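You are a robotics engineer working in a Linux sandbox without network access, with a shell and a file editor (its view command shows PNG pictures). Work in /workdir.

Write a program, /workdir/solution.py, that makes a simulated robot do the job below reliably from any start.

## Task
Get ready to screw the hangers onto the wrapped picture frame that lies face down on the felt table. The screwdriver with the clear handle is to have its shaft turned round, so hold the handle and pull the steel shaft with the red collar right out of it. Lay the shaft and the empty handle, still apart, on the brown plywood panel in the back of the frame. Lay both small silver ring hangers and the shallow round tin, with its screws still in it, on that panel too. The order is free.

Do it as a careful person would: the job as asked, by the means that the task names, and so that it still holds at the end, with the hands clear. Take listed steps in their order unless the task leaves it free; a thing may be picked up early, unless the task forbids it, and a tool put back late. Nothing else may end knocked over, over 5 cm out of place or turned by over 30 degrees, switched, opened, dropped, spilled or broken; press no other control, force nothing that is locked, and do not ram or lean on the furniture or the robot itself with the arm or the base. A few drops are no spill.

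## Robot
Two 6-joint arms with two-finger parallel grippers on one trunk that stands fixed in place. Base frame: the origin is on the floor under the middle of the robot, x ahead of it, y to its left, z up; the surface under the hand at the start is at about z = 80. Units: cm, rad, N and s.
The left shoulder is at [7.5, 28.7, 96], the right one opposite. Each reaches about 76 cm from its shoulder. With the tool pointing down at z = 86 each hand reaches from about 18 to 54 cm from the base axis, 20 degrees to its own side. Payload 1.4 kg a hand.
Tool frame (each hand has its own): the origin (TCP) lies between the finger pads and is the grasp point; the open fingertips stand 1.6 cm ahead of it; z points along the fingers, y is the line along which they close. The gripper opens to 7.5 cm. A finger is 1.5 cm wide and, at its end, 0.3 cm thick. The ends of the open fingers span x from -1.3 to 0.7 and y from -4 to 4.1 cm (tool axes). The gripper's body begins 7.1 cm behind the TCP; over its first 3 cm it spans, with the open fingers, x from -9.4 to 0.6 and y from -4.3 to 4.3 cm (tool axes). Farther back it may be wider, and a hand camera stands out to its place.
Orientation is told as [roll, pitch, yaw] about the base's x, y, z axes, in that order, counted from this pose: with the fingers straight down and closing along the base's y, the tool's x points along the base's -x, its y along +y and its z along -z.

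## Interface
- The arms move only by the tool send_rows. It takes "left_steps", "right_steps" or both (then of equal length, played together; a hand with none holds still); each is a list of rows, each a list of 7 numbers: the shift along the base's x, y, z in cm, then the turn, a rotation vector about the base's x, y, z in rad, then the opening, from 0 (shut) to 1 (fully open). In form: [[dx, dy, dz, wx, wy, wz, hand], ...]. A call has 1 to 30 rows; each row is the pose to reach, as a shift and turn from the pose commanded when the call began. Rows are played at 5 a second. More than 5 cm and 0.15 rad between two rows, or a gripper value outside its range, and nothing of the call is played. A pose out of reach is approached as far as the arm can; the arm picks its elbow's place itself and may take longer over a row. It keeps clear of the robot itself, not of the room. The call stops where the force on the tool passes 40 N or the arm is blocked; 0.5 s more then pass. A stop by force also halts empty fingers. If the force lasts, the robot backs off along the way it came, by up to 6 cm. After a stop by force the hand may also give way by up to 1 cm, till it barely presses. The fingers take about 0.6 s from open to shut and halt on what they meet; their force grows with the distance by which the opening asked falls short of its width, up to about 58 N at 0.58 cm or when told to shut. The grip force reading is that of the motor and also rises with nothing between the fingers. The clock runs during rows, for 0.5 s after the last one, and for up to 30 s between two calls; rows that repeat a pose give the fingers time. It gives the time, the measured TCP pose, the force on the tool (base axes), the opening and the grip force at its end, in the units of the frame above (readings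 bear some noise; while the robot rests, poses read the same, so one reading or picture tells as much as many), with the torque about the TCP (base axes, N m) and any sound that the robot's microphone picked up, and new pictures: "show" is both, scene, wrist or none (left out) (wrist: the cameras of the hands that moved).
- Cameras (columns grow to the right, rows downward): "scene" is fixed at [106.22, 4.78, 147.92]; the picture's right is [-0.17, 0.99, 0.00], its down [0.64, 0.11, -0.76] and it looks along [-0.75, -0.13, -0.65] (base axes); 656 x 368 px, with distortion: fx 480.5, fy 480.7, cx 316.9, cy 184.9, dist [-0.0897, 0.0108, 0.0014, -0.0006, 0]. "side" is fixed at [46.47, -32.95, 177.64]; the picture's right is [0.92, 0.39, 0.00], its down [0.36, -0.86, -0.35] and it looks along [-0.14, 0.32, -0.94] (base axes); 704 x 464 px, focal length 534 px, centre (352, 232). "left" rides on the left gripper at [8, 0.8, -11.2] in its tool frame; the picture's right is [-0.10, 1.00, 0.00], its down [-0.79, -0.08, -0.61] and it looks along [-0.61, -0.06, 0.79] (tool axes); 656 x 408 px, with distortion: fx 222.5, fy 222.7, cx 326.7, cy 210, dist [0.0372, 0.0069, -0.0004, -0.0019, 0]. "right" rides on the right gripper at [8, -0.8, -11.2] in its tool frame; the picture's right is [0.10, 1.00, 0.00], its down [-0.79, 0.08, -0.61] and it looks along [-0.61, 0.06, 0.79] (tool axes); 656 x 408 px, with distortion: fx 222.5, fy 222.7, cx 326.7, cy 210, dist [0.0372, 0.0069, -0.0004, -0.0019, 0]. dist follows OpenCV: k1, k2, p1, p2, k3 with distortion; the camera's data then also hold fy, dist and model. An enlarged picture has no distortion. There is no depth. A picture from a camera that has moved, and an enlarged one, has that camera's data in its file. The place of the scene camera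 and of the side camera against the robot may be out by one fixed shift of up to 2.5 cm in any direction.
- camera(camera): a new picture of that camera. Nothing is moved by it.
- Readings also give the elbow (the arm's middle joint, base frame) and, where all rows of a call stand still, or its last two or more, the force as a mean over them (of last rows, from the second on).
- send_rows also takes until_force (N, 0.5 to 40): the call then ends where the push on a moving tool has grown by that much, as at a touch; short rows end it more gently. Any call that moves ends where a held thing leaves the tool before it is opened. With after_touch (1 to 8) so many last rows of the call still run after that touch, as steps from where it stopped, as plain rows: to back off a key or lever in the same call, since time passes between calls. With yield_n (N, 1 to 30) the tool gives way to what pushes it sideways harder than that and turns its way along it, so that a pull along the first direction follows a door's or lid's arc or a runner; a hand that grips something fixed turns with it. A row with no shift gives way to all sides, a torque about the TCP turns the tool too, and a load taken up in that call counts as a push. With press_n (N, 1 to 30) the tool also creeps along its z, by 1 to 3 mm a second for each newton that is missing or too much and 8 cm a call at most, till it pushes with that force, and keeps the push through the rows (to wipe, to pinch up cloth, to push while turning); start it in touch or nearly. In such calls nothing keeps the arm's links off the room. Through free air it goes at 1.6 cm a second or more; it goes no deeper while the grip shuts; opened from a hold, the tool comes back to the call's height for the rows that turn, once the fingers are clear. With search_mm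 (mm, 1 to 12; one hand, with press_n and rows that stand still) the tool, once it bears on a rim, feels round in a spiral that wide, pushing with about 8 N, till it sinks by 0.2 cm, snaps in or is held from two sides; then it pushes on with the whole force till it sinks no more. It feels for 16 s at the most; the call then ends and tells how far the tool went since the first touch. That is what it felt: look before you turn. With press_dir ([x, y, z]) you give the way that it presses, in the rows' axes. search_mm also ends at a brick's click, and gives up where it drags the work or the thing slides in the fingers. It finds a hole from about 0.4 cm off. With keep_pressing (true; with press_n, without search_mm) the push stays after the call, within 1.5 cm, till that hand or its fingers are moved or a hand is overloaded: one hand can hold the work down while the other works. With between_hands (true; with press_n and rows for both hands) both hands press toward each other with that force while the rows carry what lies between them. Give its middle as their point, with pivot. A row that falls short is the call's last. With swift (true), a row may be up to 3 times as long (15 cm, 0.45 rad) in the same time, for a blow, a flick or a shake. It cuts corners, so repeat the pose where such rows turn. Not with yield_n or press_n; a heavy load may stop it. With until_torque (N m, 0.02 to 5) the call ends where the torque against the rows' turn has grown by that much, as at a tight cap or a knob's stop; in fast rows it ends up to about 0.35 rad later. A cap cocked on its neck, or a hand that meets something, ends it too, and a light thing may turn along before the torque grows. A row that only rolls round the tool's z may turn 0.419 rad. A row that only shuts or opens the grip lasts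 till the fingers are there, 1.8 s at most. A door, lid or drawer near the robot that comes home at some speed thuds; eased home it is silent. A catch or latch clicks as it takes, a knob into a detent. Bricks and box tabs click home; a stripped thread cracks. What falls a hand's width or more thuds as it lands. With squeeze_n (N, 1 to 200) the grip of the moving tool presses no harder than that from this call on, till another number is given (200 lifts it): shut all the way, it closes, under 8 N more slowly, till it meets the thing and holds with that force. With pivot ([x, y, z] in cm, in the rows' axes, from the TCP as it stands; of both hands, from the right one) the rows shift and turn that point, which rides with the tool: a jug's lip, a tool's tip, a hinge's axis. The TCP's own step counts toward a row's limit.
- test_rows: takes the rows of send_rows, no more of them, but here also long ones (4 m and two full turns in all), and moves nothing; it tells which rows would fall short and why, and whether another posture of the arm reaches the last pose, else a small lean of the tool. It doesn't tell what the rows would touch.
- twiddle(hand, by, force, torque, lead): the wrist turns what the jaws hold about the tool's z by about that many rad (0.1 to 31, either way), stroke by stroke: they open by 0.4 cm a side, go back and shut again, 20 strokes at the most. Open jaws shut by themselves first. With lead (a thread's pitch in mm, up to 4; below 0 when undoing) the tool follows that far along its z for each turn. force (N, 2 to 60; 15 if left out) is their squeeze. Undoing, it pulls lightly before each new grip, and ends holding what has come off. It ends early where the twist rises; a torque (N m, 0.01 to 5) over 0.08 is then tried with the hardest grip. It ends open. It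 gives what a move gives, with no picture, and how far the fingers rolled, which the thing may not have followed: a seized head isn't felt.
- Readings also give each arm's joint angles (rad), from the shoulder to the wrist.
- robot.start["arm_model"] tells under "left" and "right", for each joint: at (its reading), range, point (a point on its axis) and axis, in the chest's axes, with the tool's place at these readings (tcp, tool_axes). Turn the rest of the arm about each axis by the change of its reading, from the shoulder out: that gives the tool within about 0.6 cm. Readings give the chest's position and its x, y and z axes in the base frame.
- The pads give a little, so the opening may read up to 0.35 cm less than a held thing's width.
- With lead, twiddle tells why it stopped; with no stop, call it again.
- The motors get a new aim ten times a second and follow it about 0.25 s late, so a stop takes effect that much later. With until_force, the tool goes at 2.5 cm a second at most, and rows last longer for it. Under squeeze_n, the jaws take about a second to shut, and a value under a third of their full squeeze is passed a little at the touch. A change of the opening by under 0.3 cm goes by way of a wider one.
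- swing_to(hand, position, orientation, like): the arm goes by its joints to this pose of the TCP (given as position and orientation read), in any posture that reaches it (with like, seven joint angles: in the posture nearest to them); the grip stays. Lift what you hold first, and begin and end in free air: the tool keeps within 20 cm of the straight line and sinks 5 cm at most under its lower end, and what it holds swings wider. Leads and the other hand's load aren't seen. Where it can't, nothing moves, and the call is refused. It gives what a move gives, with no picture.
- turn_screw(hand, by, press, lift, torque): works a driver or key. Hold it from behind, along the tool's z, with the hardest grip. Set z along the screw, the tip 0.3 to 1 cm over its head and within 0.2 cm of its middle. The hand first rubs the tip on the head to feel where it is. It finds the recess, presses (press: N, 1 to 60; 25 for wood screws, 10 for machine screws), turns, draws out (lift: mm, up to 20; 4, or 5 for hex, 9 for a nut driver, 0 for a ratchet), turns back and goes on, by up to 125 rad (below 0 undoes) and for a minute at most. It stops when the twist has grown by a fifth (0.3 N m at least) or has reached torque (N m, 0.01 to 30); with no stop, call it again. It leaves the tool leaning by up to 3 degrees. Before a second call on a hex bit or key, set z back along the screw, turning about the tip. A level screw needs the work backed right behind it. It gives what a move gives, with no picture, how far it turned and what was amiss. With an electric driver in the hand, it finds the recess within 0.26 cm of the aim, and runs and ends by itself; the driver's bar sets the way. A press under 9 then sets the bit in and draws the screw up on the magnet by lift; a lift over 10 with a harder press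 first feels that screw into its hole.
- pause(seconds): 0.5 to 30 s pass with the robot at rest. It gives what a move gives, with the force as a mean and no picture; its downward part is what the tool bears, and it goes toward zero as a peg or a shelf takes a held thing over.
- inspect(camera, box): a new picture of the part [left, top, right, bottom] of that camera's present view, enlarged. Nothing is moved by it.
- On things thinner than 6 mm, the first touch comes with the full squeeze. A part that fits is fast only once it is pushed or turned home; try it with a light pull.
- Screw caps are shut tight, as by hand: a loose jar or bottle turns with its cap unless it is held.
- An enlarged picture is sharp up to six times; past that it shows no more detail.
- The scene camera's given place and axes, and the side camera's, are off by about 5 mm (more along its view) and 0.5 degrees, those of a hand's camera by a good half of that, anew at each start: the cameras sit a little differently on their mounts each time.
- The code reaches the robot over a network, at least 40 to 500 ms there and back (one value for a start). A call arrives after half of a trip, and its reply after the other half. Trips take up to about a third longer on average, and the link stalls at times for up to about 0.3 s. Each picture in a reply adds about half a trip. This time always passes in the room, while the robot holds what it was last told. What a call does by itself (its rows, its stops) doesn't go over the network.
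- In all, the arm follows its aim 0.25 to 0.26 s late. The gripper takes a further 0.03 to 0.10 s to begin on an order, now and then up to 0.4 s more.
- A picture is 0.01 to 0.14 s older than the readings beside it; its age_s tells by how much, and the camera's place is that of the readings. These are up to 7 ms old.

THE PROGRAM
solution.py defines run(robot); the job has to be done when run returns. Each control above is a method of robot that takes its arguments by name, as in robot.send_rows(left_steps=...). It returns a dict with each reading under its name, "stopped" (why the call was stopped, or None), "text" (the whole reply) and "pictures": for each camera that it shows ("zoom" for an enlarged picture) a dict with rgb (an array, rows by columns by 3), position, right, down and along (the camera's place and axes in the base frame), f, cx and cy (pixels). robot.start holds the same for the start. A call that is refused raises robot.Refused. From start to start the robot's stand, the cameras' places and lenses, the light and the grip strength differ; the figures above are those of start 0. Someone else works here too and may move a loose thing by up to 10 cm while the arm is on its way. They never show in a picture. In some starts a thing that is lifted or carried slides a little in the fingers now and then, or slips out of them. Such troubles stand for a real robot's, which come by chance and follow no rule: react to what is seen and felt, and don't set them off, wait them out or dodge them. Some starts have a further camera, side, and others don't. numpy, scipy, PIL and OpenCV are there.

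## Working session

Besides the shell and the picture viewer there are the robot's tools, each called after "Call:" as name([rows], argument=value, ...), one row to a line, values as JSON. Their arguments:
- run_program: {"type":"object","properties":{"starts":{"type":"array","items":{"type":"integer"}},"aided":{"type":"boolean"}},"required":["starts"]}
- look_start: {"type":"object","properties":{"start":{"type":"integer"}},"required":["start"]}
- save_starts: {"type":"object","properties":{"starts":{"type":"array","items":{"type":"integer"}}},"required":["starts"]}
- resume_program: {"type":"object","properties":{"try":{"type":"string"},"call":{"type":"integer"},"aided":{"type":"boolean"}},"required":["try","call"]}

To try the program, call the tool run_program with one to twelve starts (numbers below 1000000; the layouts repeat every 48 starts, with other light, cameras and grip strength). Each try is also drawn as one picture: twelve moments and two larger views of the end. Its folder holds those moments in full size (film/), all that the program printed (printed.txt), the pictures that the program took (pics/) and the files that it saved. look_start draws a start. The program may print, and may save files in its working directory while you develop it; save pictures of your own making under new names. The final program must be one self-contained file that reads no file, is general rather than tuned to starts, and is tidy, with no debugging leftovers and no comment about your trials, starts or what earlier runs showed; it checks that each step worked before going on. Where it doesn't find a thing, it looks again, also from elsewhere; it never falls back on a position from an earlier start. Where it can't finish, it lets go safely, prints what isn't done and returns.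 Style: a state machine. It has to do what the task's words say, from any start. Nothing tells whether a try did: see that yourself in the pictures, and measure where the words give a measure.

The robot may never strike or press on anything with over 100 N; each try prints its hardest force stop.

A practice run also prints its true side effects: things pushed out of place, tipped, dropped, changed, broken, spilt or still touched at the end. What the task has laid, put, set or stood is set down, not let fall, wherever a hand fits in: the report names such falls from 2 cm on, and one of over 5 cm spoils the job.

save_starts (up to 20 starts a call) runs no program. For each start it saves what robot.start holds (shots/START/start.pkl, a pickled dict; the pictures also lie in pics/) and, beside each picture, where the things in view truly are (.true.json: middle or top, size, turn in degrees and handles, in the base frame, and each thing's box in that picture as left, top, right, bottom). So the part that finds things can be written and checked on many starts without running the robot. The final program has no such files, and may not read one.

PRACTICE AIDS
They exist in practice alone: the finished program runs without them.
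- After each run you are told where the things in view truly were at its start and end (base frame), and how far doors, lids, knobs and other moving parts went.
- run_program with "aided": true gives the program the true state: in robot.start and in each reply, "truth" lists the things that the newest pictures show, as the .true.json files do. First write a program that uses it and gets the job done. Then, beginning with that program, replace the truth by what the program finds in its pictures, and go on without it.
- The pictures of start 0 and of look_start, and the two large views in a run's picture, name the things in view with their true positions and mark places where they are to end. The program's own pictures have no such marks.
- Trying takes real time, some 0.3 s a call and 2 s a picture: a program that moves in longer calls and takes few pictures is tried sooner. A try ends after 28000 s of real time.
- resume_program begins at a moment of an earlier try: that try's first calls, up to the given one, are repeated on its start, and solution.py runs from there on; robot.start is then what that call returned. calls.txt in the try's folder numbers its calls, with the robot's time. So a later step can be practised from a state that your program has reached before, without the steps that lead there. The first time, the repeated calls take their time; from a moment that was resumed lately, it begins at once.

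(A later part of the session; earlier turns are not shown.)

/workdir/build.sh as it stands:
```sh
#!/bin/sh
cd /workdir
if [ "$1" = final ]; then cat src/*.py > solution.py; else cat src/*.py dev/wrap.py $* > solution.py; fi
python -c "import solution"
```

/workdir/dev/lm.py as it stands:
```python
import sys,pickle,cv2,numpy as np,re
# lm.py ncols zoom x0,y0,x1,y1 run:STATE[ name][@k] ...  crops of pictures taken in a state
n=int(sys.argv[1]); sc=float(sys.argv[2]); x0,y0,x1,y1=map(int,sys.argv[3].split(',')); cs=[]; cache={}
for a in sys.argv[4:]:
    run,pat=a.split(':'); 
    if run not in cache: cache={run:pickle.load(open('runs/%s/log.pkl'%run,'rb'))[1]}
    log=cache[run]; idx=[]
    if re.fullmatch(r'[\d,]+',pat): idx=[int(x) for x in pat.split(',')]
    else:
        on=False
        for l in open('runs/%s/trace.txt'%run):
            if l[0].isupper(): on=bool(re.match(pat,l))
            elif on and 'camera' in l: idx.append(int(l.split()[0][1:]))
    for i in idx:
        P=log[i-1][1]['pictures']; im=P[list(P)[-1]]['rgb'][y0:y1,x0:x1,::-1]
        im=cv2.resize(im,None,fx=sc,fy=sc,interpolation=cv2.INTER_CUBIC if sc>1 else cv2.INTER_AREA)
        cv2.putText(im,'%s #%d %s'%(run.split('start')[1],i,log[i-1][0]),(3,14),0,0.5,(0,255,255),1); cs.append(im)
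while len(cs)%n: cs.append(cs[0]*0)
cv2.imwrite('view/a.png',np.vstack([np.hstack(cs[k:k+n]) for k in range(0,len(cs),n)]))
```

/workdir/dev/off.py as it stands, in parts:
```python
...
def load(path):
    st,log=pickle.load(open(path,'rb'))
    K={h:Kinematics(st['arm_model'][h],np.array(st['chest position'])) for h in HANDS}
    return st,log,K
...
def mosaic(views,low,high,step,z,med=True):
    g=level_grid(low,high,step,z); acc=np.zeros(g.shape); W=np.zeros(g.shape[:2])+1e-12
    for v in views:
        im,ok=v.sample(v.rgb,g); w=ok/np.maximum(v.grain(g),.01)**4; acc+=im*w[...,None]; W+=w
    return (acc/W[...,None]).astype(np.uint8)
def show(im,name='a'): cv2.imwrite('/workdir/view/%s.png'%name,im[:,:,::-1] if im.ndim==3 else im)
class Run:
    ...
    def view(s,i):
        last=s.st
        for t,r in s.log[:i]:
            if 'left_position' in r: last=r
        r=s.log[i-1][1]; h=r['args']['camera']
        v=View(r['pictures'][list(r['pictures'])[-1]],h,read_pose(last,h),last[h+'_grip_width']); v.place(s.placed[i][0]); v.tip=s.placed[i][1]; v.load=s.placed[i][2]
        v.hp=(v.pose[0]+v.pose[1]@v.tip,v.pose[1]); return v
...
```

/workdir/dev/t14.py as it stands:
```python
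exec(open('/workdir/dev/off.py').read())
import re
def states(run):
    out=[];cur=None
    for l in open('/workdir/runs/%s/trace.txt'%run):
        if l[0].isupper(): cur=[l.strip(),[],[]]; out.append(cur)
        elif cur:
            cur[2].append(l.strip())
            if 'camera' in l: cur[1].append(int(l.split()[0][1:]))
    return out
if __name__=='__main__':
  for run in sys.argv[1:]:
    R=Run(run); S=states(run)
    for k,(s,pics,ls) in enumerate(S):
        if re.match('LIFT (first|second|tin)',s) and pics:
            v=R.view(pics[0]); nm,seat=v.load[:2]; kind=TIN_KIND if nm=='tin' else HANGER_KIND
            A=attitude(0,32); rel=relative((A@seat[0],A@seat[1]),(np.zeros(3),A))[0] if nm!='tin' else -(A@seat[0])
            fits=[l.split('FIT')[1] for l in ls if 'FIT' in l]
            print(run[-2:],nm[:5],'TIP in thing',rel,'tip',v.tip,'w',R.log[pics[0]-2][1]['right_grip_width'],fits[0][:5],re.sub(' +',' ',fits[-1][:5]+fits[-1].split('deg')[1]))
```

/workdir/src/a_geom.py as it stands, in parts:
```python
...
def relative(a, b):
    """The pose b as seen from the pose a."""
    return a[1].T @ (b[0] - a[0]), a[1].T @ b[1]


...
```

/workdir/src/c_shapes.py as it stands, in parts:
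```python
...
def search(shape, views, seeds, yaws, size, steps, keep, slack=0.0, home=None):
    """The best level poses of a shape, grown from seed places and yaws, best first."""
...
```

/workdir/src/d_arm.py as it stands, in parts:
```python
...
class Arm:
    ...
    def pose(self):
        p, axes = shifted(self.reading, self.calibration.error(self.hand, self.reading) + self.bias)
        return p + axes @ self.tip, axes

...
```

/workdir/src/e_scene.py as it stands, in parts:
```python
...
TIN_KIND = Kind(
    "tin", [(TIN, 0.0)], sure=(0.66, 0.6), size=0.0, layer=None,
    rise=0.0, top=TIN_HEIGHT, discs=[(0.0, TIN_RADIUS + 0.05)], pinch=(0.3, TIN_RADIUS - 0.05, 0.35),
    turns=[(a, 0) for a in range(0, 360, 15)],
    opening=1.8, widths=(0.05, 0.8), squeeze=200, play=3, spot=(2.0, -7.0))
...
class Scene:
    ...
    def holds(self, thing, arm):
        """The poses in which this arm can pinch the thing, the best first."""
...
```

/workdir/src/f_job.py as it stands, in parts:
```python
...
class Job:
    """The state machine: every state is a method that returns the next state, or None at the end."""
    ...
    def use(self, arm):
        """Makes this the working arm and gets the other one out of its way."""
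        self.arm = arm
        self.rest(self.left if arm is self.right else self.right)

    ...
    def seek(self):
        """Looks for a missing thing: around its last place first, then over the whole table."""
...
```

View /workdir/view/a.png

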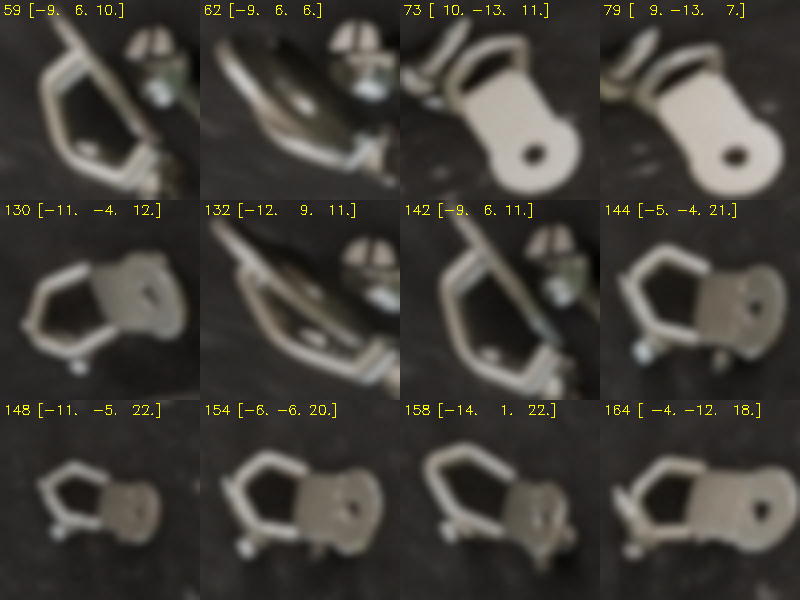

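```bash
cd /workdir; python - <<'E'
exec(open('/workdir/dev/t14.py').read().split("if __name__")[0])
R=Run('012_start13'); S=states('012_start13')
print([(s[0][:22],s[1]) for s in S[:9]])
V=[R.view(i) for i in sorted(R.placed) if i<=30]
a=mosaic(V,(36,-34),(66,2),.06,80.4)[::-1,::-1]
V=[R.view(i) for i in sorted(R.placed) if 128<=i<=160]
b=mosaic(V,(36,-34),(66,2),.06,80.4)[::-1,::-1]
show(np.hstack([a,b]))
E
```

```text
[('SURVEY None None None', [3, 5, 7, 9, 12, 14, 16, 18, 20, 22, 24]), ('FIND_PANEL None right ', []), ('FIND_THINGS None right', [26]), ('APPROACH tin right [39', [29]), ('GRASP tin right [ 49.5', [32]), ('LIFT tin right [ 49.76', [35]), ('CARRY tin right [ 49.1', [37]), ('SET_DOWN tin right [ 5', [43]), ('APPROACH hanger right ', [45])]
```

View /workdir/view/a.png

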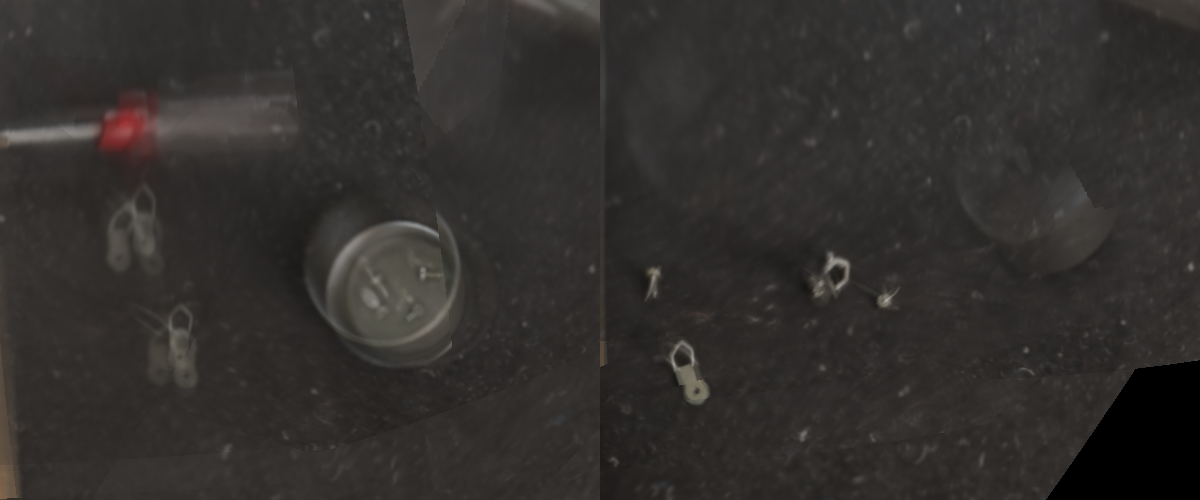

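```bash
cd /workdir; sed -n '40,90p' runs/012_start13/trace.txt | sed 's/  */ /g' | cut -c1-140; python dev/lm.py 3 1 150,40,500,330 '012_start13:29,32,35,37,43,45'
```

```text
FIND_PANEL None right [37.27 3.2 95.07]
FIND_THINGS None right [37.27 3.2 95.07]
 panel [50.63 22.88 82.1 ] y0
 SEE screwdriver True rest 0 0.95/0@[58.3 -5.47 81.15] y91 0.62/0@[57.98 -5.22 81.15] y-83 1.9s
 SEE tin True rest 0 0.88/0@[ 48.67 -21.88 80. ] y0 0.53/0@[ 70.42 -32.51 80. ] y0 1.2s
 SEE hanger True rest 0 0.92/0@[45.3 -7.8 80. ] y0 0.89/0@[52.32 -5.76 80. ] y0 2.5s
 SEE hanger True rest 0 0.92/0@[45.3 -7.8 80. ] y0 0.89/0@[52.32 -5.76 80. ] y0 12.1s
 #25 r t 68.2 n 10 [39.25, 13.67, 90.96] F [-0.6, -1.7, 0.2] w 7.51 0.1 
 miss [-0.18 -0.18 0.08] 
 #26 camera right
 #27 inspect right
 tip [ 0.6 -0.37 1.43] [ 0.63 -0.35 1.56]
APPROACH tin right [39.54 14.32 89.31]
 #28 r t 74.8 n 24 [48.69, -26.1, 85.53] F [0.3, 0.3, 1.8] w 1.77 0.1 
 miss [ 0.03 0.02 -0.07] 
 #29 camera right
 SEE tin True rest 0 0.84/0@[ 48.67 -21.82 80. ] y0 0.13/0@[ 47.6 -21.07 80. ] y0 0.0s
GRASP tin right [ 49.51 -25.69 84.37]
 #30 r t 76.8 n 3 [48.56, -26.27, 83.67] F [-0.7, 0.4, 2.0] w 1.77 0.1 
 miss [-0.06 -0.07 -0.04] 
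 settle [-0.06 -0.07 -0.04]
 #31 r t 78.5 n 5 [48.66, -26.17, 81.66] F [1.1, 0.1, 2.3] w 1.77 0.1 
 miss [0.04 0.04 0.16] 
 #32 camera right
 SEE tin True rest 0 0.75/0@[ 48.61 -21.88 80. ] y0 0.19/0@[ 50.18 -22.69 80. ] y0 0.0s
 settle [0.12 0.05 0.15]
 #33 r t 81.0 n 5 [48.93, -25.81, 81.85] F [0.7, -1.3, 5.2] w 0.2 56.7 
LIFT tin right [ 49.76 -25.42 80.71]
 #34 r t 82.5 n 4 [48.39, -26.18, 83.25] F [1.0, 0.5, -2.7] w 0.16 57.2 
 miss [-0.57 -0.4 -0.64] room -1.06
 #35 camera right
 FIT 0.20 [-0.22 -0.07 -0.11] deg [-1.42 -1.05 0. ]
 FIT 0.62 [ 0.52 0.06 -0.6 ] deg [-7.75 -4.18 0.6 ]
CARRY tin right [ 49.18 -25.88 82.03]
 #36 r t 86.1 n 13 [52.55, -30.21, 82.95] F [0.5, 1.1, 2.6] w 0.16 56.9 !!heard: thud, thud
 miss [ 0.06 -0.05 0.18] room -2.67
 #37 camera right
 FIT 0.61 [-0.07 -0.04 -0.11] deg [-1.68 1.66 -0.01]
 FIT 0.60 [-0.08 -0.04 -0.11] deg [-1.61 1.76 -0.05]
SET_DOWN tin right [ 53.4 -29.99 81.73]
 settle [ 0.06 -0.05 0.18]
 #38 r t 88.2 n 6 [53.0, -30.01, 82.43] F [-0.8, -0.6, 5.3] w 0.17 57.3 
 miss [0.54 0.17 1.14] room -3.12
 #39 r t 89.5 n 3 [53.15, -29.93, 82.21] F [-1.2, -1.0, 6.4] w 0.18 57.5 
 #40 r t 91.4 n 5 [52.86, -30.12, 81.58] F [-4.6, -0.6, 3.8] w 0.81 0.0 
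 #41 r t 93.1 n 4 [52.9, -30.14, 81.58] F [-4.1, -0.3, 3.8] w 1.82 0.1 
 #42 r t 94.8 n 5 [49.79, -30.6, 84.95] F [5.1, 0.3, -1.1] w 1.87 0.1 
 miss [-0.41 0.06 -0.82] 
 #43 camera right
 SEE tin True rest 0 0.77/0@[ 52.95 -25.75 80. ] y-3 0.25/0@[ 54.29 -26.64 80. ] y-3 0.0s
APPROACH hanger right [ 50.68 -30.2 83.74]
```

View /workdir/view/a.png

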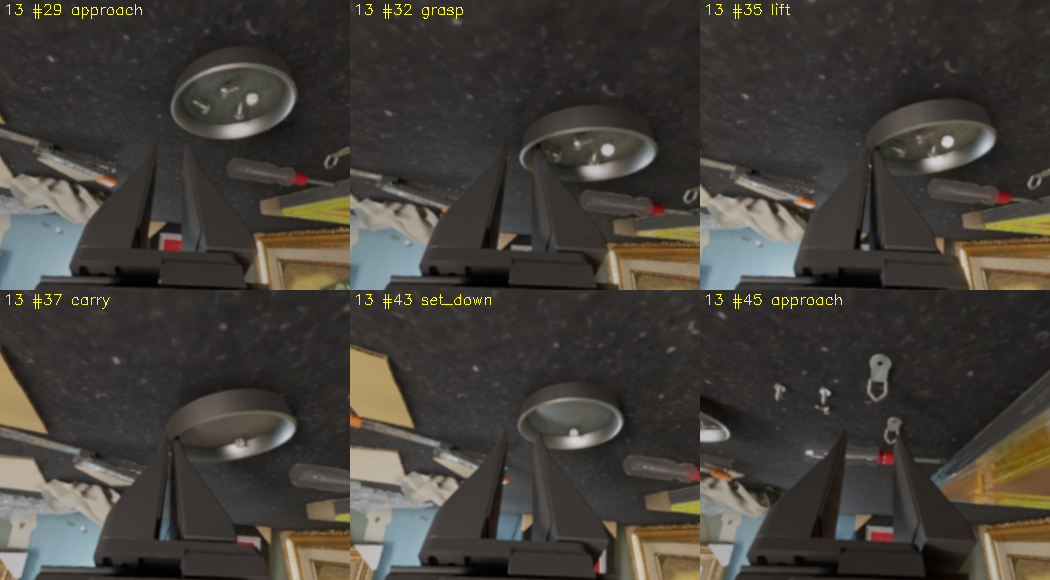

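```bash
cd /workdir; python - <<'E'
exec(open('/workdir/dev/off.py').read())
st,log,K=load('/workdir/runs/012_start13/log.pkl')
for i in (33,34,36):
    r=log[i-1][1]; print(i,{k:v for k,v in r['args'].items() if k!='right_steps'}); print(np.array(r['args']['right_steps'])*[1,1,1,57.3,57.3,57.3,1]); print([l for l in r['text'].split('\n') if not l.startswith(('left','chest','right_j','right_e'))])
pickle.dump(log[35][1]['args'],open('/tmp/a36.pkl','wb'))
E
grep -l -E 'thud' runs/*/trace.txt; grep -h -E 'thud' runs/*/trace.txt | sed 's/  */ /g' | cut -c1-150
```

```text
33 {'squeeze_n': 200}
[[0.   0.   0.   0.   0.   0.   0.16]
 [0.   0.   0.   0.   0.   0.   0.08]
 [0.   0.   0.   0.   0.   0.   0.  ]
 [0.   0.   0.   0.   0.   0.   0.  ]
 [0.   0.   0.   0.   0.   0.   0.  ]]
['time: 81.0', 'right_position: [48.93, -25.81, 81.85]', 'right_orientation: [0.009, -0.548, 0.268]', 'right_ft_force: [0.7, -1.3, 5.2]', 'right_mean force: [-0.17, -0.31, 3.64]', 'right_torque: [0.37, 0.26, 0.11]', 'right_grip_width: 0.2', 'right_grasp_force: 56.7', "right joints allow a turn about the tool's z of: [2.269, -1.92]"]
34 {}
[[ 0.52  0.03  1.8   0.08 -1.14 -0.    0.  ]
 [ 0.51  0.02  2.47  0.08 -1.15 -0.    0.  ]
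 [ 0.5   0.01  3.14  0.08 -1.15 -0.    0.  ]
 [ 0.5   0.01  3.14  0.08 -1.15 -0.    0.  ]]
['time: 82.5', 'right_position: [48.39, -26.18, 83.25]', 'right_orientation: [-0.002, -0.515, 0.265]', 'right_ft_force: [1.0, 0.5, -2.7]', 'right_torque: [0.02, 0.01, -0.02]', 'right_grip_width: 0.16', 'right_grasp_force: 57.2', "right joints allow a turn about the tool's z of: [2.269, -1.92]"]
36 {}
[[-0.2  -0.03  1.13 -0.04  0.44 -0.    0.  ]
 [-0.22 -0.05  2.3  -0.05  0.44 -0.01  0.  ]
 [-0.24 -0.07  3.48 -0.05  0.43 -0.01  0.  ]
 [ 0.24 -0.79  2.58 -0.45  1.48 -0.22  0.  ]
 [ 0.92 -1.46  2.6  -0.53  1.29 -0.81  0.  ]
 [ 1.6  -2.12  2.61 -0.62  1.11 -1.39  0.  ]
 [ 2.29 -2.79  2.62 -0.71  0.93 -1.98  0.  ]
 [ 2.97 -3.46  2.64 -0.8   0.74 -2.57  0.  ]
 [ 3.65 -4.12  2.65 -0.89  0.56 -3.16  0.  ]
 [ 3.46 -4.11  0.94 -0.89  0.68 -3.16  0.  ]
 [ 3.44 -4.1  -0.43 -0.89  0.68 -3.16  0.  ]
 [ 3.42 -4.09 -1.8  -0.89  0.69 -3.16  0.  ]
 [ 3.42 -4.09 -1.8  -0.89  0.69 -3.16  0.  ]]
['time: 86.1', 'right_position: [52.55, -30.21, 82.95]', 'right_orientation: [-0.026, -0.532, 0.222]', 'right_ft_force: [0.5, 1.1, 2.6]', 'right_torque: [-0.01, 0.04, -0.03]', 'right_grip_width: 0.16', 'right_grasp_force: 56.9', "right joints allow a turn about the tool's z of: [2.269, -1.92]", 'heard: thud, thud']
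runs/012_start13/trace.txt
 #36 r t 86.1 n 13 [52.55, -30.21, 82.95] F [0.5, 1.1, 2.6] w 0.16 56.9 !!heard: thud, thud
 #129 r t 255.4 n 20 [49.78, -14.46, 86.47] F [-0.7, -0.5, -0.4] w 0.14 57.0 !!heard: thud
```

```bash
cd /workdir; sed -n '170,212p;295,340p' runs/012_start13/trace.txt | grep -v camera | sed 's/  */ /g' | cut -c1-120; python dev/lm.py 4 1.2 260,100,480,270 '012_start13:(GRASP|LIFT|CARRY|SET_DOWN) tin'
```

```text
 SEE screwdriver True rest 0 0.71/0@[58.36 -5.35 81.15] y91 0.51/0@[58.05 -5.42 81.15] y94 0.0s
 settle [-0.05 -0. 0.06]
 #77 r t 158.0 n 5 [57.97, -12.69, 81.61] F [-6.6, -0.7, 2.1] w 2.18 56.6 
LIFT screwdriver right [ 58.6 -12.05 80.22]
 #78 r t 159.5 n 4 [57.52, -12.85, 82.82] F [-4.0, -0.9, -2.1] w 2.18 56.6 
 miss [-0.48 -0.16 -0.81] room -1.63
 FIT 0.47 [-0.01 -0.03 0.23] deg [1.96 0.03 0.11]
 FIT 0.46 [-0.01 -0.03 0.24] deg [2.04 0.04 0.11]
PRESENT screwdriver right [ 58.15 -12.26 81.4 ]
 #80 r t 164.3 n 19 [49.51, 0.25, 85.07] F [5.5, 2.4, -1.4] w 2.14 54.6 
 miss [-0.22 -0.06 -0.88] room 0.48
 FIT 0.21 [ 0.02 -0.06 0.14] deg [ 1.05 -0.68 -0.4 ]
 FIT 0.20 [ 0.01 -0.06 0.13] deg [ 0.98 -0.64 -0.37]
PRESENT screwdriver right [49.7 1.3 83.88]
 #82 r t 168.8 n 18 [41.47, 13.48, 85.88] F [3.8, 4.3, -2.3] w 2.14 54.7 
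 miss [-0.03 -0.1 -0.15] room 1.60
 FIT 0.46 [ 0. -0.13 0.15] deg [ 0.41 -1.2 -1.03]
 FIT 0.45 [ 0. -0.13 0.15] deg [ 0.41 -1.2 -1.03]
PRESENT screwdriver right [41.62 14.86 84.97]
 #84 r t 171.0 n 6 [39.52, 16.92, 86.39] F [-0.9, -1.2, 0.7] w 2.14 55.2 
 miss [ 0.08 -0.02 0.11] room 2.24
 FIT 0.45 [-0.01 -0.11 0.11] deg [ 0.13 -0.92 -0.92]
 FIT 0.44 [-0.01 -0.1 0.1 ] deg [ 0.12 -0.86 -0.86]
EYE_COLLAR screwdriver right [39.72 18.36 85.55]
 #86 l t 175.2 n 16 [46.62, 25.39, 94.89] F [-4.8, 0.7, -1.8] w 7.5 0.2 
 miss [0.2 0. 0.04] 
 #88 inspect left
 tip [ 1.07 -0.26 1.36] [ 0.95 -0.16 1.37]
 #90 l t 178.8 n 11 [48.79, 22.36, 90.25] F [0.8, 1.2, 1.3] w 3.19 0.0 
 miss [0.19 0.02 0.24] 
 FIT 0.79 [ 1.13 0.2 -0.24] deg [-0.36 3.97 -3.42]
 FIT 0.79 [-0.35 0.01 -0.25] deg [-0.36 3.97 -3.42]
 FIT 0.81 [-1.63 -0.25 -0.43] deg [ 0.09 -0.69 0.29]
 FIT 0.49 [-1.78 -0.61 -0.74] deg [ 0.16 -1.65 1.74]
 FIT 0.18 [ 0.71 -0.77 0.08] deg [-0.25 2.11 1.01]
 FIT 0.14 [1.27 1.46 0.42] deg [-1.02 9.44 -2.5 ]
 SEE tin True rest 0 0.54/0@[ 53.04 -25.33 80. ] y0 0.13/0@[ 53.31 -26.93 80. ] y0 0.0s
 #124 r t 245.9 n 2 [51.94, -30.01, 81.62] F [0.1, -1.6, 4.6] w 1.82 0.0 
 miss [ 0.09 -0.35 0.1 ] 
 #125 r t 246.9 n 2 [52.01, -29.88, 81.62] F [0.9, -2.3, 5.4] w 1.81 0.1 
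 miss [ 0.16 -0.22 0.1 ] 
 settle [ 0.16 -0.22 0.1 ]
 #126 r t 248.7 n 5 [52.31, -29.44, 81.68] F [-0.5, -0.8, 4.1] w 0.27 57.3 
LIFT tin right [ 53.22 -29.13 80.53]
 #127 r t 250.2 n 4 [51.63, -29.22, 82.9] F [3.3, -1.1, -2.4] w 0.2 57.4 
 miss [-0.73 0.23 -0.82] room -1.38
 FIT 0.26 [ 0.05 -0.01 -0.12] deg [-1.63 -1.97 -0.02]
 FIT 0.51 [ 1.02 -0.07 -0.76] deg [-10.22 -2.88 -0.27]
CARRY tin right [ 52.5 -28.95 81.68]
 berth tin (array([47.96, 13.11, 82.58]), 16, 31) 0.2s
 #129 r t 255.4 n 20 [49.78, -14.46, 86.47] F [-0.7, -0.5, -0.4] w 0.14 57.0 !!heard: thud
 miss [-0.35 -0.31 -0.09] room 1.07
 FIT 0.43 [ 0.04 -0.03 -0.18] deg [-2.14 1.77 0.1 ]
 FIT 0.47 [ 0.08 -0.04 -0.24] deg [-2.97 0.96 -0.08]
CARRY tin right [ 50.5 -13.97 85.16]
 berth tin (array([47.96, 13.11, 82.58]), 16, 31) 0.2s
 #131 r t 260.3 n 18 [48.55, 0.61, 86.31] F [-4.6, -3.1, -0.4] w 0.14 57.5 
 miss [ 0.06 -0.18 0.06] room 1.34
 FIT 0.58 [-0.12 -0.04 -0.18] deg [-2.31 1.52 0.23]
 FIT 0.57 [-0.09 -0.04 -0.22] deg [-2.81 1.52 0.13]
CARRY tin right [49.11 1.32 84.88]
 berth tin (array([47.96, 13.11, 82.58]), 16, 31) 0.2s
 #133 r t 264.5 n 15 [47.44, 12.33, 85.61] F [-0.4, -1.3, 1.1] w 0.14 56.5 
 miss [-0.06 0.1 0.27] room 0.96
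 FIT 0.64 [-0.09 -0.04 -0.17] deg [-2.15 0.4 0.16]
 FIT 0.63 [-0.04 -0.04 -0.22] deg [-2.76 -0.78 0. ]
SET_DOWN tin right [47.9 13.21 84.05]
 settle [-0.06 0.1 0.27]
 #135 r t 266.7 n 6 [48.03, 12.58, 84.49] F [3.0, 3.9, 3.9] w 0.14 57.2 
 miss [0.55 0.35 0.61] room -0.17
 #136 r t 268.0 n 3 [48.17, 12.72, 84.47] F [3.4, 3.7, 3.6] w 0.14 56.9 
 #137 r t 269.7 n 5 [48.07, 12.7, 84.08] F [2.5, 2.1, 4.0] w 0.88 0.1 
 #138 r t 271.4 n 4 [48.04, 12.66, 84.02] F [-4.1, -4.0, 0.8] w 1.8 0.5 
 #139 r t 273.1 n 5 [45.61, 10.75, 87.49] F [5.8, 4.9, 0.3] w 1.8 0.1 
 miss [-0.22 -0.41 -0.73] 
 SEE tin True rest 0 0.43/0@[47.78 17.61 82.1 ] y16 0.34/0@[48.2 17.42 82.1 ] y16 0.0s
PLAN hanger right [46.05 11.63 85.97]
```

View /workdir/view/a.png

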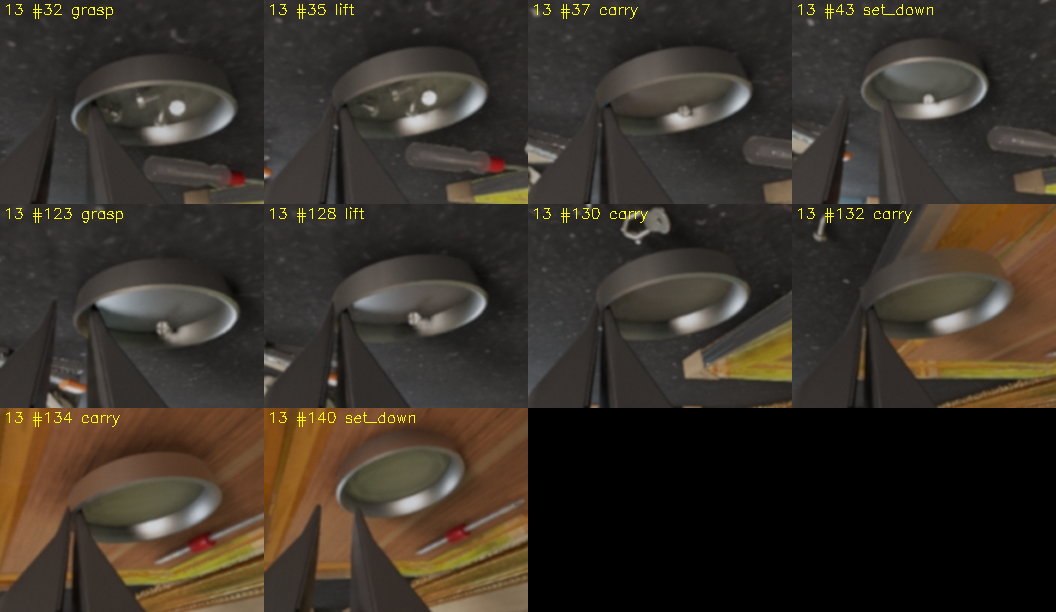

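```bash
cd /workdir; python - <<'E'
import glob,re
for d in sorted(glob.glob('runs/009*')+glob.glob('runs/01*')):
    o=[];k=''
    for l in open(d+'/trace.txt'):
        if l[0].isupper():
            k=' '.join(l.split()[:2])
            if k=='LIFT tin': o.append('|')
        m=re.search(r' w ([\d.]+) ([\d.]+)',l)
        if m and k in('LIFT tin','CARRY tin'): o.append(m[1]+('/'+m[2] if k[0]=='L' else '')+('T' if 'thud' in l else '')+('S' if 'STOP' in l else ''))
    print(d[5:],*o)
E
```

```text
009_start22 | 0.15/54.9 0.15 0.15 0.15
009_start23 | 0.45/52.6 0.02S 0.02 | 0.15/53.1 0.15 0.15 0.15
009_start24 | 0.16/50.3 0.16 0.16 0.16
009_start28 | 0.44/54.2 0.44 0.44 0.44
010_start29 | 0.46/57.5 0.46 0.41 0.41
010_start30 | 0.45/52.8 0.44 0.44 0.44
010_start31 | 0.42/58.7 0.42 0.42 0.41
010_start32 | 0.42/49.5 0.42 0.42 0.42
010_start33 | 0.43/54.9 0.42 0.45 0.45
010_start34 | 0.46/55.7 0.46 0.46 0.44
010_start35 | 0.41/59.6 0.4 0.4 0.4
010_start36 | 0.46/57.9 0.42 0.41 0.41
010_start37 | 0.4/56.2 0.4 0.4 0.4
010_start38 | 0.47/50.1 0.46 0.43 0.43
011_start3 | 0.46/51.8 0.46 0.46 0.45
011_start4 | 0.19/55.5 0.19 0.19 0.19
011_start48 | 0.46/57.7 0.42 0.42 0.42
011_start49 | 0.14/53.8 0.14 0.14 0.14
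011_start5 | 0.44/50.5 0.44 0.44 0.47
011_start68 | 0.17/54.8 0.17 0.17 0.17
011_start70 | 0.17/54.9 0.17 0.17 0.17
011_start72 | 0.19/49.8 0.19 0.19 0.19
011_start8 | 0.43/55.1 0.43 0.43 0.42
011_start9 | 0.43/57.3 0.43 0.43 0.43
011_start96 | 0.43/58.2 0.43 0.43 0.42
011_start97 | 0.14/53.8 0.14 0.14 0.14
012_start10 | 0.18/55.6 0.18 | 0.17/56.0 0.17 0.17 0.18
012_start11 | 0.42/60.3 0.41 | 0.27/59.8 0.26 0.26 0.26
012_start12 | 0.46/59.1 0.46 | 0.24/59.3 0.24 0.24 0.24
012_start13 | 0.16/57.2 0.16T | 0.2/57.4 0.14T 0.14 0.14
012_start14 | 0.43/50.9 0.42 0.42 0.42
012_start15 | 0.43/56.7 0.44 | 0.14/56.7 0.14 0.14 0.14 0.14
```

```bash
cd /workdir; cat > dev/probe.py <<'E'
import numpy as np, cv2
ROWS=@ROWS@
def run(robot):
    ims=[]
    def pic(t):
        im=robot.camera(camera='right')['pictures']['right']['rgb'][90:270,270:490,2::-1].copy(); cv2.putText(im,t,(3,14),0,.5,(0,255,255)); ims.append(im)
    def send(rows,**k):
        r=robot.send_rows(right_steps=[list(map(float,x)) for x in rows],**k)
        print(r['time'],r['right_position'],'w',r['right_grip_width'],r['right_grasp_force'],r['stopped'],[l for l in r['text'].split('\n') if 'heard' in l]); return r
@BODY@
    cv2.imwrite('probe.png',np.hstack(ims))
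E
cat > dev/mkprobe.py <<'E'
import sys,pickle,textwrap
a=pickle.load(open('/tmp/a36.pkl','rb'))
s=open('/workdir/dev/probe.py').read().replace('@ROWS@',repr(a['right_steps'])).replace('@BODY@',textwrap.indent(sys.stdin.read(),'    '))
open('/workdir/solution.py','w').write(s)
E
python dev/mkprobe.py <<'E'
R=np.array(ROWS); last=np.zeros(7)
for k in range(0,12,2):
    send(R[k:k+2]-last); last=R[k+1]; pic(str(k))
E
```

```text
(no output)
```

Call:
resume_program(try="012_start13", call=35)

```text
start 13: the program ran to its end; ended at 91 s after 12 calls; force stops 0; side effects: screw tin is still touched; picture: runs/013_start13/film.png
truly, at the start (base frame, cm): screwdriver middle [57.9, -11.4, 81.2], turned 3.0 degrees; frame back top [50.0, 22.5, 82.1], turned -90.0 degrees; picture hanger middle [51.9, -6.0, 80.7], turned 0.0 degrees; picture hanger middle [44.9, -8.0, 80.7], turned 0.0 degrees; screw tin middle [48.0, -22.0, 80.7], turned -90.0 degrees; wrapped picture frame middle [50.0, 22.5, 81.3], turned -90.0 degrees; cardboard strip middle [54.9, -41.5, 80.1], turned -90.0 degrees; hanging cord middle [52.2, -61.7, 80.2]; wood screw middle [46.8, -22.6, 80.6], turned 25.0 degrees; screwdriver shaft middle [57.8, -5.9, 81.1], turned 3.0 degrees; stapler base middle [61.7, -41.4, 80.2], turned to 0.1 degrees (shut 170.0, open 0.0)
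truly, at the end (base frame, cm): screwdriver middle [57.9, -11.4, 81.2], turned 3.0 degrees; frame back top [50.0, 22.5, 82.1], turned -90.0 degrees; picture hanger middle [51.9, -6.0, 80.7], turned 0.0 degrees; picture hanger middle [44.9, -8.0, 80.7], turned 0.0 degrees; screw tin middle [52.4, -26.3, 81.3], turned -97.0 degrees; wood screw middle [53.9, -23.9, 81.3], turned 83.0 degrees; wood screw middle [53.3, -23.7, 80.8], turned 143.0 degrees; cardboard strip middle [54.9, -41.5, 80.1], turned -90.0 degrees; stapler middle [65.3, -32.6, 80.5], turned 68.0 degrees; stapler handle middle [66.0, -30.9, 82.2], turned to -0.0 degrees (shut 0.0, open 8.0); stapler base middle [61.7, -41.4, 80.2], turned to 0.1 degrees (shut 170.0, open 0.0); wood screw middle [47.4, -11.2, 80.2], turned -6.0 degrees; cardboard strip middle [72.0, -34.3, 80.1], turned -90.0 degrees; wood screw middle [52.4, -9.1, 80.2], turned -89.0 degrees; screwdriver shaft middle [57.8, -5.9, 81.1], turned 3.0 degrees; hanging cord middle [52.2, -61.7, 80.2]
truly, parts that move: stapler base turns from 170 (shut) to 0 (open) degrees: 0.1 at the start, 0.1 to 0.1 on the way, 0.1 at the end; stapler handle turns from 0 (shut) to 8 (open) degrees: -0 at the start, -0 to -0 on the way, -0 at the end
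83.8 [48.27, -26.22, 85.49] w 0.13 56.8 None []
85.2 [48.81, -26.8, 86.76] w 0.13 56.1 None []
86.5 [50.24, -28.09, 86.74] w 0.13 57.0 None []
87.8 [51.56, -29.52, 86.74] w 0.13 57.0 None []
89.1 [52.41, -30.19, 85.6] w 0.13 56.7 None []
90.5 [52.5, -30.18, 82.97] w 0.13 57.6 None []
```

View /workdir/runs/013_start13/probe.png

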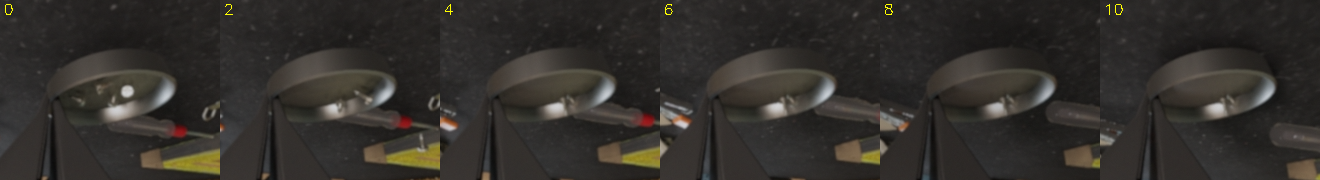

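```bash
cd /workdir; python dev/mkprobe.py <<'E'
Z=[0]*6
for S in (6,12,25):
    send([Z+[.16],Z+[.08],Z+[0],Z+[0],Z+[0]],squeeze_n=S)
    up=[[0,0,z,0,0,0,0] for z in (.7,1.4,2.1,2.8,2.8)]
    send(up); pic('%d up'%S)
    send([[0,-.5*k,min(1.2*k,4.8),0,0,0,0] for k in range(1,9)]); pic('%d high'%S)
    send([[0,.5*k,-.8*k,0,0,0,0] for k in range(1,9)]+[[0,4,-7,0,0,0,0],[0,4,-7.6,0,0,0,0]])
    send([Z+[.08],Z+[.16],Z+[.24],Z+[.24]],squeeze_n=200)
E
```

```text
(no output)
```

Call:
resume_program(try="012_start13", call=32)

```text
start 13: the program ran to its end; ended at 113 s after 21 calls; force stops 0; side effects: screw tin is still touched; picture: runs/014_start13/film.png
truly, at the start (base frame, cm): screwdriver middle [57.9, -11.4, 81.2], turned 3.0 degrees; frame back top [50.0, 22.5, 82.1], turned -90.0 degrees; picture hanger middle [51.9, -6.0, 80.7], turned 0.0 degrees; picture hanger middle [44.9, -8.0, 80.7], turned 0.0 degrees; screw tin middle [48.0, -22.0, 80.7], turned -90.0 degrees; wrapped picture frame middle [50.0, 22.5, 81.3], turned -90.0 degrees; cardboard strip middle [54.9, -41.5, 80.1], turned -90.0 degrees; hanging cord middle [52.2, -61.7, 80.2]; wood screw middle [46.8, -22.6, 80.6], turned 25.0 degrees; screwdriver shaft middle [57.8, -5.9, 81.1], turned 3.0 degrees; stapler base middle [61.7, -41.4, 80.2], turned to 0.1 degrees (shut 170.0, open 0.0)
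truly, at the end (base frame, cm): screwdriver middle [57.9, -11.4, 81.2], turned 3.0 degrees; frame back top [50.0, 22.5, 82.1], turned -90.0 degrees; picture hanger middle [51.9, -6.0, 80.7], turned 0.0 degrees; picture hanger middle [44.9, -8.0, 80.7], turned 0.0 degrees; screw tin middle [47.6, -26.1, 80.7], turned -92.0 degrees; wood screw middle [48.0, -24.2, 81.1], turned -79.0 degrees; wood screw middle [47.3, -26.7, 80.6], turned -79.0 degrees; wood screw middle [49.3, -27.9, 80.6], turned -42.0 degrees; wood screw middle [46.6, -23.9, 80.6], turned -2.0 degrees; cardboard strip middle [54.9, -41.5, 80.1], turned -90.0 degrees; stapler middle [65.3, -32.6, 80.5], turned 68.0 degrees; stapler handle middle [66.0, -30.9, 82.2], turned to -0.0 degrees (shut 0.0, open 8.0); stapler base middle [61.7, -41.4, 80.2], turned to 0.1 degrees (shut 170.0, open 0.0); screwdriver shaft middle [57.8, -5.9, 81.1], turned 3.0 degrees; cardboard strip middle [72.0, -34.3, 80.1], turned -90.0 degrees; hanging cord middle [52.2, -61.7, 80.2]
truly, parts that move: stapler base turns from 170 (shut) to 0 (open) degrees: 0.1 at the start, 0.1 to 0.1 on the way, 0.1 at the end; stapler handle turns from 0 (shut) to 8 (open) degrees: -0 at the start, -0 to -0 on the way, -0 at the end
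81.3 [48.82, -26.0, 81.7] w 0.32 8.8 None []
83.0 [47.93, -26.1, 82.9] w 0.24 5.9 None []
85.7 [48.16, -29.98, 87.9] w 0.0 28.1 stopped in row 8 (right hand): the held thing left the tool; the commanded pose is now the measured one []
88.7 [49.29, -25.89, 82.02] w 0.0 27.9 None []
90.7 [49.5, -25.92, 81.63] w 1.79 0.1 None []
92.8 [49.45, -25.81, 81.6] w 0.0 0.6 None []
94.5 [47.71, -25.95, 82.25] w 0.0 0.0 None []
97.2 [47.87, -29.76, 87.22] w 0.0 0.0 None []
100.3 [48.84, -25.81, 81.62] w 0.0 0.0 None []
102.0 [48.94, -25.72, 81.6] w 1.82 0.1 None []
104.2 [49.06, -25.81, 81.59] w 0.0 32.3 None []
105.9 [47.75, -25.87, 82.28] w 0.0 32.0 None []
108.4 [47.93, -29.72, 87.2] w 0.0 31.9 None []
111.4 [48.78, -25.85, 81.6] w 0.0 31.7 None []
113.0 [48.91, -25.78, 81.6] w 1.81 0.1 None []
```

View /workdir/runs/014_start13/probe.png

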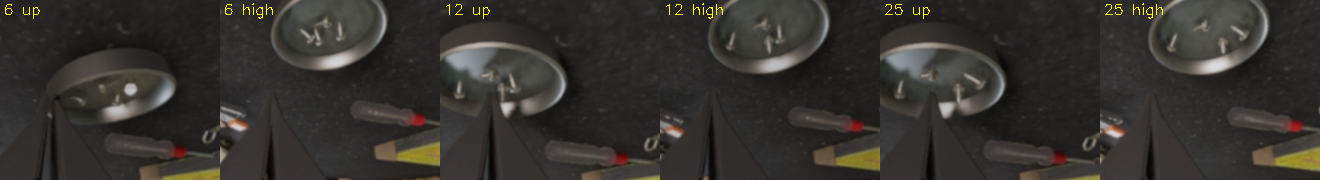

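```bash
cd /workdir; cat > dev/tinprobe.py <<'E'

# dev only: carries the tin to and fro with several squeezes
def _probe(j):
    sc=j.scene; rb=j.link.robot; arm=j.right; th=sc.things[1]; home=th.pose[0].copy(); told=[]
    for k,S in enumerate(SQUEEZES):
        TIN_KIND.squeeze=S; j.thing=th
        if not th.seen: j.seek()
        if not th.seen: break
        hold=next(sc.holds(th,arm)); goal=(hold[0]+home+[[-7,-4,0],[0,0,0]][k%2]-th.pose[0],hold[1])
        sc.berth=lambda *a,goal=goal: goal
        j.use(arm); j.hold=relative(th.pose,hold); j.berth=goal; state=j.approach; n=len(rb.log)
        while state!=j.choose: state=state()
        L=[r for t,r in rb.log[n:] if t in('lift','carry') and r['call']=='send_rows']
        told.append('%d:'%S+','.join('%.2f'%r['right_grip_width']+('T' if 'thud' in r['text'] else '')+('S' if r['stopped'] else '') for r in L))
    print(*told); rb.odd.clear()
_ft=Job.find_things
def _find_things(j):
    r=_ft(j); _probe(j); return None
Job.find_things=_find_things
SQUEEZES=[12,12,12,18,18,18,28,28,28,200]
E
./build.sh dev/tinprobe.py
```

```text
(no output)
```

Call:
run_program(starts=[13,61])

```text
start 13: the program ran to its end; ended at 302 s after 182 calls; force stops 0; side effects: none; picture: runs/015_start13/film.png
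truly, at the start (base frame, cm): screwdriver middle [57.9, -11.4, 81.2], turned 3.0 degrees; frame back top [50.0, 22.5, 82.1], turned -90.0 degrees; picture hanger middle [51.9, -6.0, 80.7], turned 0.0 degrees; picture hanger middle [44.9, -8.0, 80.7], turned 0.0 degrees; screw tin middle [48.0, -22.0, 80.7], turned -90.0 degrees; wrapped picture frame middle [50.0, 22.5, 81.3], turned -90.0 degrees; cardboard strip middle [54.9, -41.5, 80.1], turned -90.0 degrees; hanging cord middle [52.2, -61.7, 80.2]; wood screw middle [46.8, -22.6, 80.6], turned 25.0 degrees; screwdriver shaft middle [57.8, -5.9, 81.1], turned 3.0 degrees; stapler base middle [61.7, -41.4, 80.2], turned to 0.1 degrees (shut 170.0, open 0.0)
truly, at the end (base frame, cm): screwdriver middle [57.9, -11.4, 81.2], turned 3.0 degrees; frame back top [50.0, 22.5, 82.1], turned -90.0 degrees; picture hanger middle [51.9, -6.0, 80.7], turned 0.0 degrees; picture hanger middle [44.9, -8.0, 80.7], turned 0.0 degrees; screw tin middle [48.0, -21.9, 80.7], turned -91.0 degrees; wrapped picture frame middle [50.0, 22.5, 81.3], turned -90.0 degrees; wood screw middle [46.2, -16.0, 80.7], turned 74.0 degrees; wood screw middle [45.4, -13.9, 80.2], turned 40.0 degrees; wood screw middle [48.0, -16.6, 80.7], turned 103.0 degrees; cardboard strip middle [54.9, -41.5, 80.1], turned -90.0 degrees; wood screw middle [45.1, -11.9, 80.2], turned -71.0 degrees; hanging cord middle [52.2, -61.7, 80.2]; stapler base middle [61.7, -41.4, 80.2], turned to 0.1 degrees (shut 170.0, open 0.0)
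truly, parts that move: stapler base turns from 170 (shut) to 0 (open) degrees: 0.1 at the start, 0.1 to 0.1 on the way, 0.1 at the end; stapler handle turns from 0 (shut) to 8 (open) degrees: -0 at the start, -0 to -0 on the way, -0 at the end
12:0.19,0.21 12:0.52,0.52 12:0.23,0.23 18:0.48,0.48 18:0.21,0.21 18:0.49,0.48 28:0.17,0.17 28:0.51,0.47 28:0.20,0.20 200:0.44,0.44
Not done: screwdriver, tin, hanger, hanger

start 61: the program ran to its end; ended at 295 s after 187 calls; force stops 0; side effects: none; picture: runs/015_start61/film.png
truly, at the start (base frame, cm): screwdriver middle [57.9, -11.4, 81.2], turned 3.0 degrees; frame back top [50.0, 22.5, 82.1], turned -90.0 degrees; picture hanger middle [51.9, -6.0, 80.7], turned 0.0 degrees; picture hanger middle [44.9, -8.0, 80.7], turned 0.0 degrees; screw tin middle [48.0, -22.0, 80.7], turned -90.0 degrees; wrapped picture frame middle [50.0, 22.5, 81.3], turned -90.0 degrees; cardboard strip middle [54.9, -41.5, 80.1], turned -90.0 degrees; hanging cord middle [52.2, -61.7, 80.2]; screwdriver shaft middle [57.8, -6.0, 81.1], turned 3.0 degrees; stapler base middle [61.7, -41.5, 80.2], turned to 0.1 degrees (shut 170.0, open 0.0)
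truly, at the end (base frame, cm): screwdriver middle [57.9, -11.4, 81.2], turned 3.0 degrees; frame back top [50.0, 22.5, 82.1], turned -90.0 degrees; picture hanger middle [51.9, -6.0, 80.7], turned 0.0 degrees; picture hanger middle [44.9, -8.0, 80.7], turned 0.0 degrees; screw tin middle [48.0, -21.8, 80.7], turned -96.0 degrees; wrapped picture frame middle [50.0, 22.5, 81.3], turned -90.0 degrees; wood screw middle [48.4, -19.4, 80.6], turned 20.0 degrees; wood screw middle [49.1, -20.3, 80.6], turned -54.0 degrees; cardboard strip middle [54.9, -41.5, 80.1], turned -90.0 degrees; wood screw middle [38.1, -5.7, 80.2], turned 128.0 degrees; wood screw middle [44.0, -9.3, 80.2], turned 131.0 degrees; stapler base middle [61.7, -41.5, 80.2], turned to 0.1 degrees (shut 170.0, open 0.0); hanging cord middle [52.2, -61.7, 80.2]
truly, parts that move: stapler base turns from 170 (shut) to 0 (open) degrees: 0.1 at the start, 0.1 to 0.1 on the way, 0.1 at the end; stapler handle turns from 0 (shut) to 8 (open) degrees: -0 at the start, -0 to -0 on the way, -0 at the end
12:0.21,0.21 12:0.49,0.49 12:0.25,0.25 18:0.50,0.50 18:0.22,0.22 18:0.49,0.49 28:0.26,0.17T 28:0.42,0.42 28:0.21,0.21 200:0.42,0.42
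Not done: screwdriver, tin, hanger, hanger
```

```bash
cd /workdir; cat > dev/tins.py <<'E'
exec(open('/workdir/dev/t14.py').read().split("if __name__")[0])
# tins.py runs : per tin carry, crops at lift, first carry picture
rows=[]
for run in sys.argv[1:]:
    R=Run(run); S=states(run); a=[];b=[]
    for k,s in enumerate(S):
        if s[0].startswith('LIFT tin'):
            for L,q in ((a,S[k]),(b,S[k+1])):
                im=np.zeros((100,150,3),np.uint8)
                if q[1]: im=R.view(q[1][0]).rgb[135:235,310:460].copy() if True else 0
                L.append(im)
    rows+=[np.hstack(a),np.hstack(b)]
w=max(r.shape[1] for r in rows)
show(np.vstack([cv2.copyMakeBorder(r,0,0,0,w-r.shape[1],0) for r in rows]))
E
python dev/tins.py 015_start13 015_start61; for s in 13 61; do grep -E '^(LIFT|CARRY)|FIT' runs/015_start$s/trace.txt | awk '/^LIFT/{printf "\n"} /^[LC]/{n=0;printf "%s",substr($1,1,1);next} {n++; if(n==2){s=$0; gsub(/ +/," ",s); sub(/\[.*deg/,"",s); printf "%s",s}}'; done
```

```text
L FIT 0.52  [-9.21 -5.08 0.2 ]C FIT 0.51  [-1.08 5.64 0.02]
L FIT 0.69  [ 0.01 -0.41 -0. ]C FIT 0.69  [-0.41 -0.41 0. ]
L FIT 0.59  [-7.92 -5.15 0.14]C FIT 0.56  [-1.52 0.84 -0.03]
L FIT 0.70  [-0.4 -0.83 0. ]C FIT 0.67  [-1.57 -2.9 -0.01]
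L FIT 0.59  [-8.21 -4.03 0.27]C FIT 0.55  [-2.11 -1.49 0.04]
L FIT 0.71  [ 0.02 -0.41 -0. ]C FIT 0.69  [-1.59 -1.28 0.03]
L FIT 0.56  [-8.65 -5.25 -0.25]C FIT 0.62  [0. 0. 0.]
L FIT 0.70  [-0.39 -0.83 -0. ]C FIT 0.70  [-0.39 -1.23 0.01]
L FIT 0.53  [-9.19 -4.93 0.22]C FIT 0.60  [0.39 0.12 0. ]
L FIT 0.65  [-1.57 -2.9 -0.04]C FIT 0.63  [-2.76 -4.16 -0.02]
L FIT 0.57  [-9.07 -4.09 0.27]C FIT 0.64  [0. 0. 0.]
L FIT 0.69  [-0.4 -0.82 0.01]C FIT 0.68  [-0.8 -1.65 -0.01]
L FIT 0.71  [-7.33 -4.17 0.15]C FIT 0.72  [-0.12 0.39 0. ]
L FIT 0.74  [-0.41 -0.02 -0. ]C FIT 0.73  [-0.82 -0.01 -0. ]
L FIT 0.72  [-7.56 -3.36 0.19]C FIT 0.77  [0. 0. 0.]
L FIT 0.72  [0. 0. 0.]C FIT 0.72  [0. 0. 0.]
L FIT 0.66  [-8.07 -4.48 0.22]C FIT 0.57  [-1.81 4.58 -0.03]
L FIT 0.65  [-1.17 -1.28 -0. ]C FIT 0.70  [-1.21 -0.85 0. ]
L FIT 0.59  [-9.07 -5.33 -0.19]C FIT 0.63  [-0.36 1.18 0. ]
L FIT 0.60  [-1.59 -1.29 -0. ]C FIT 0.66  [-1.17 -1.68 -0.03]
```

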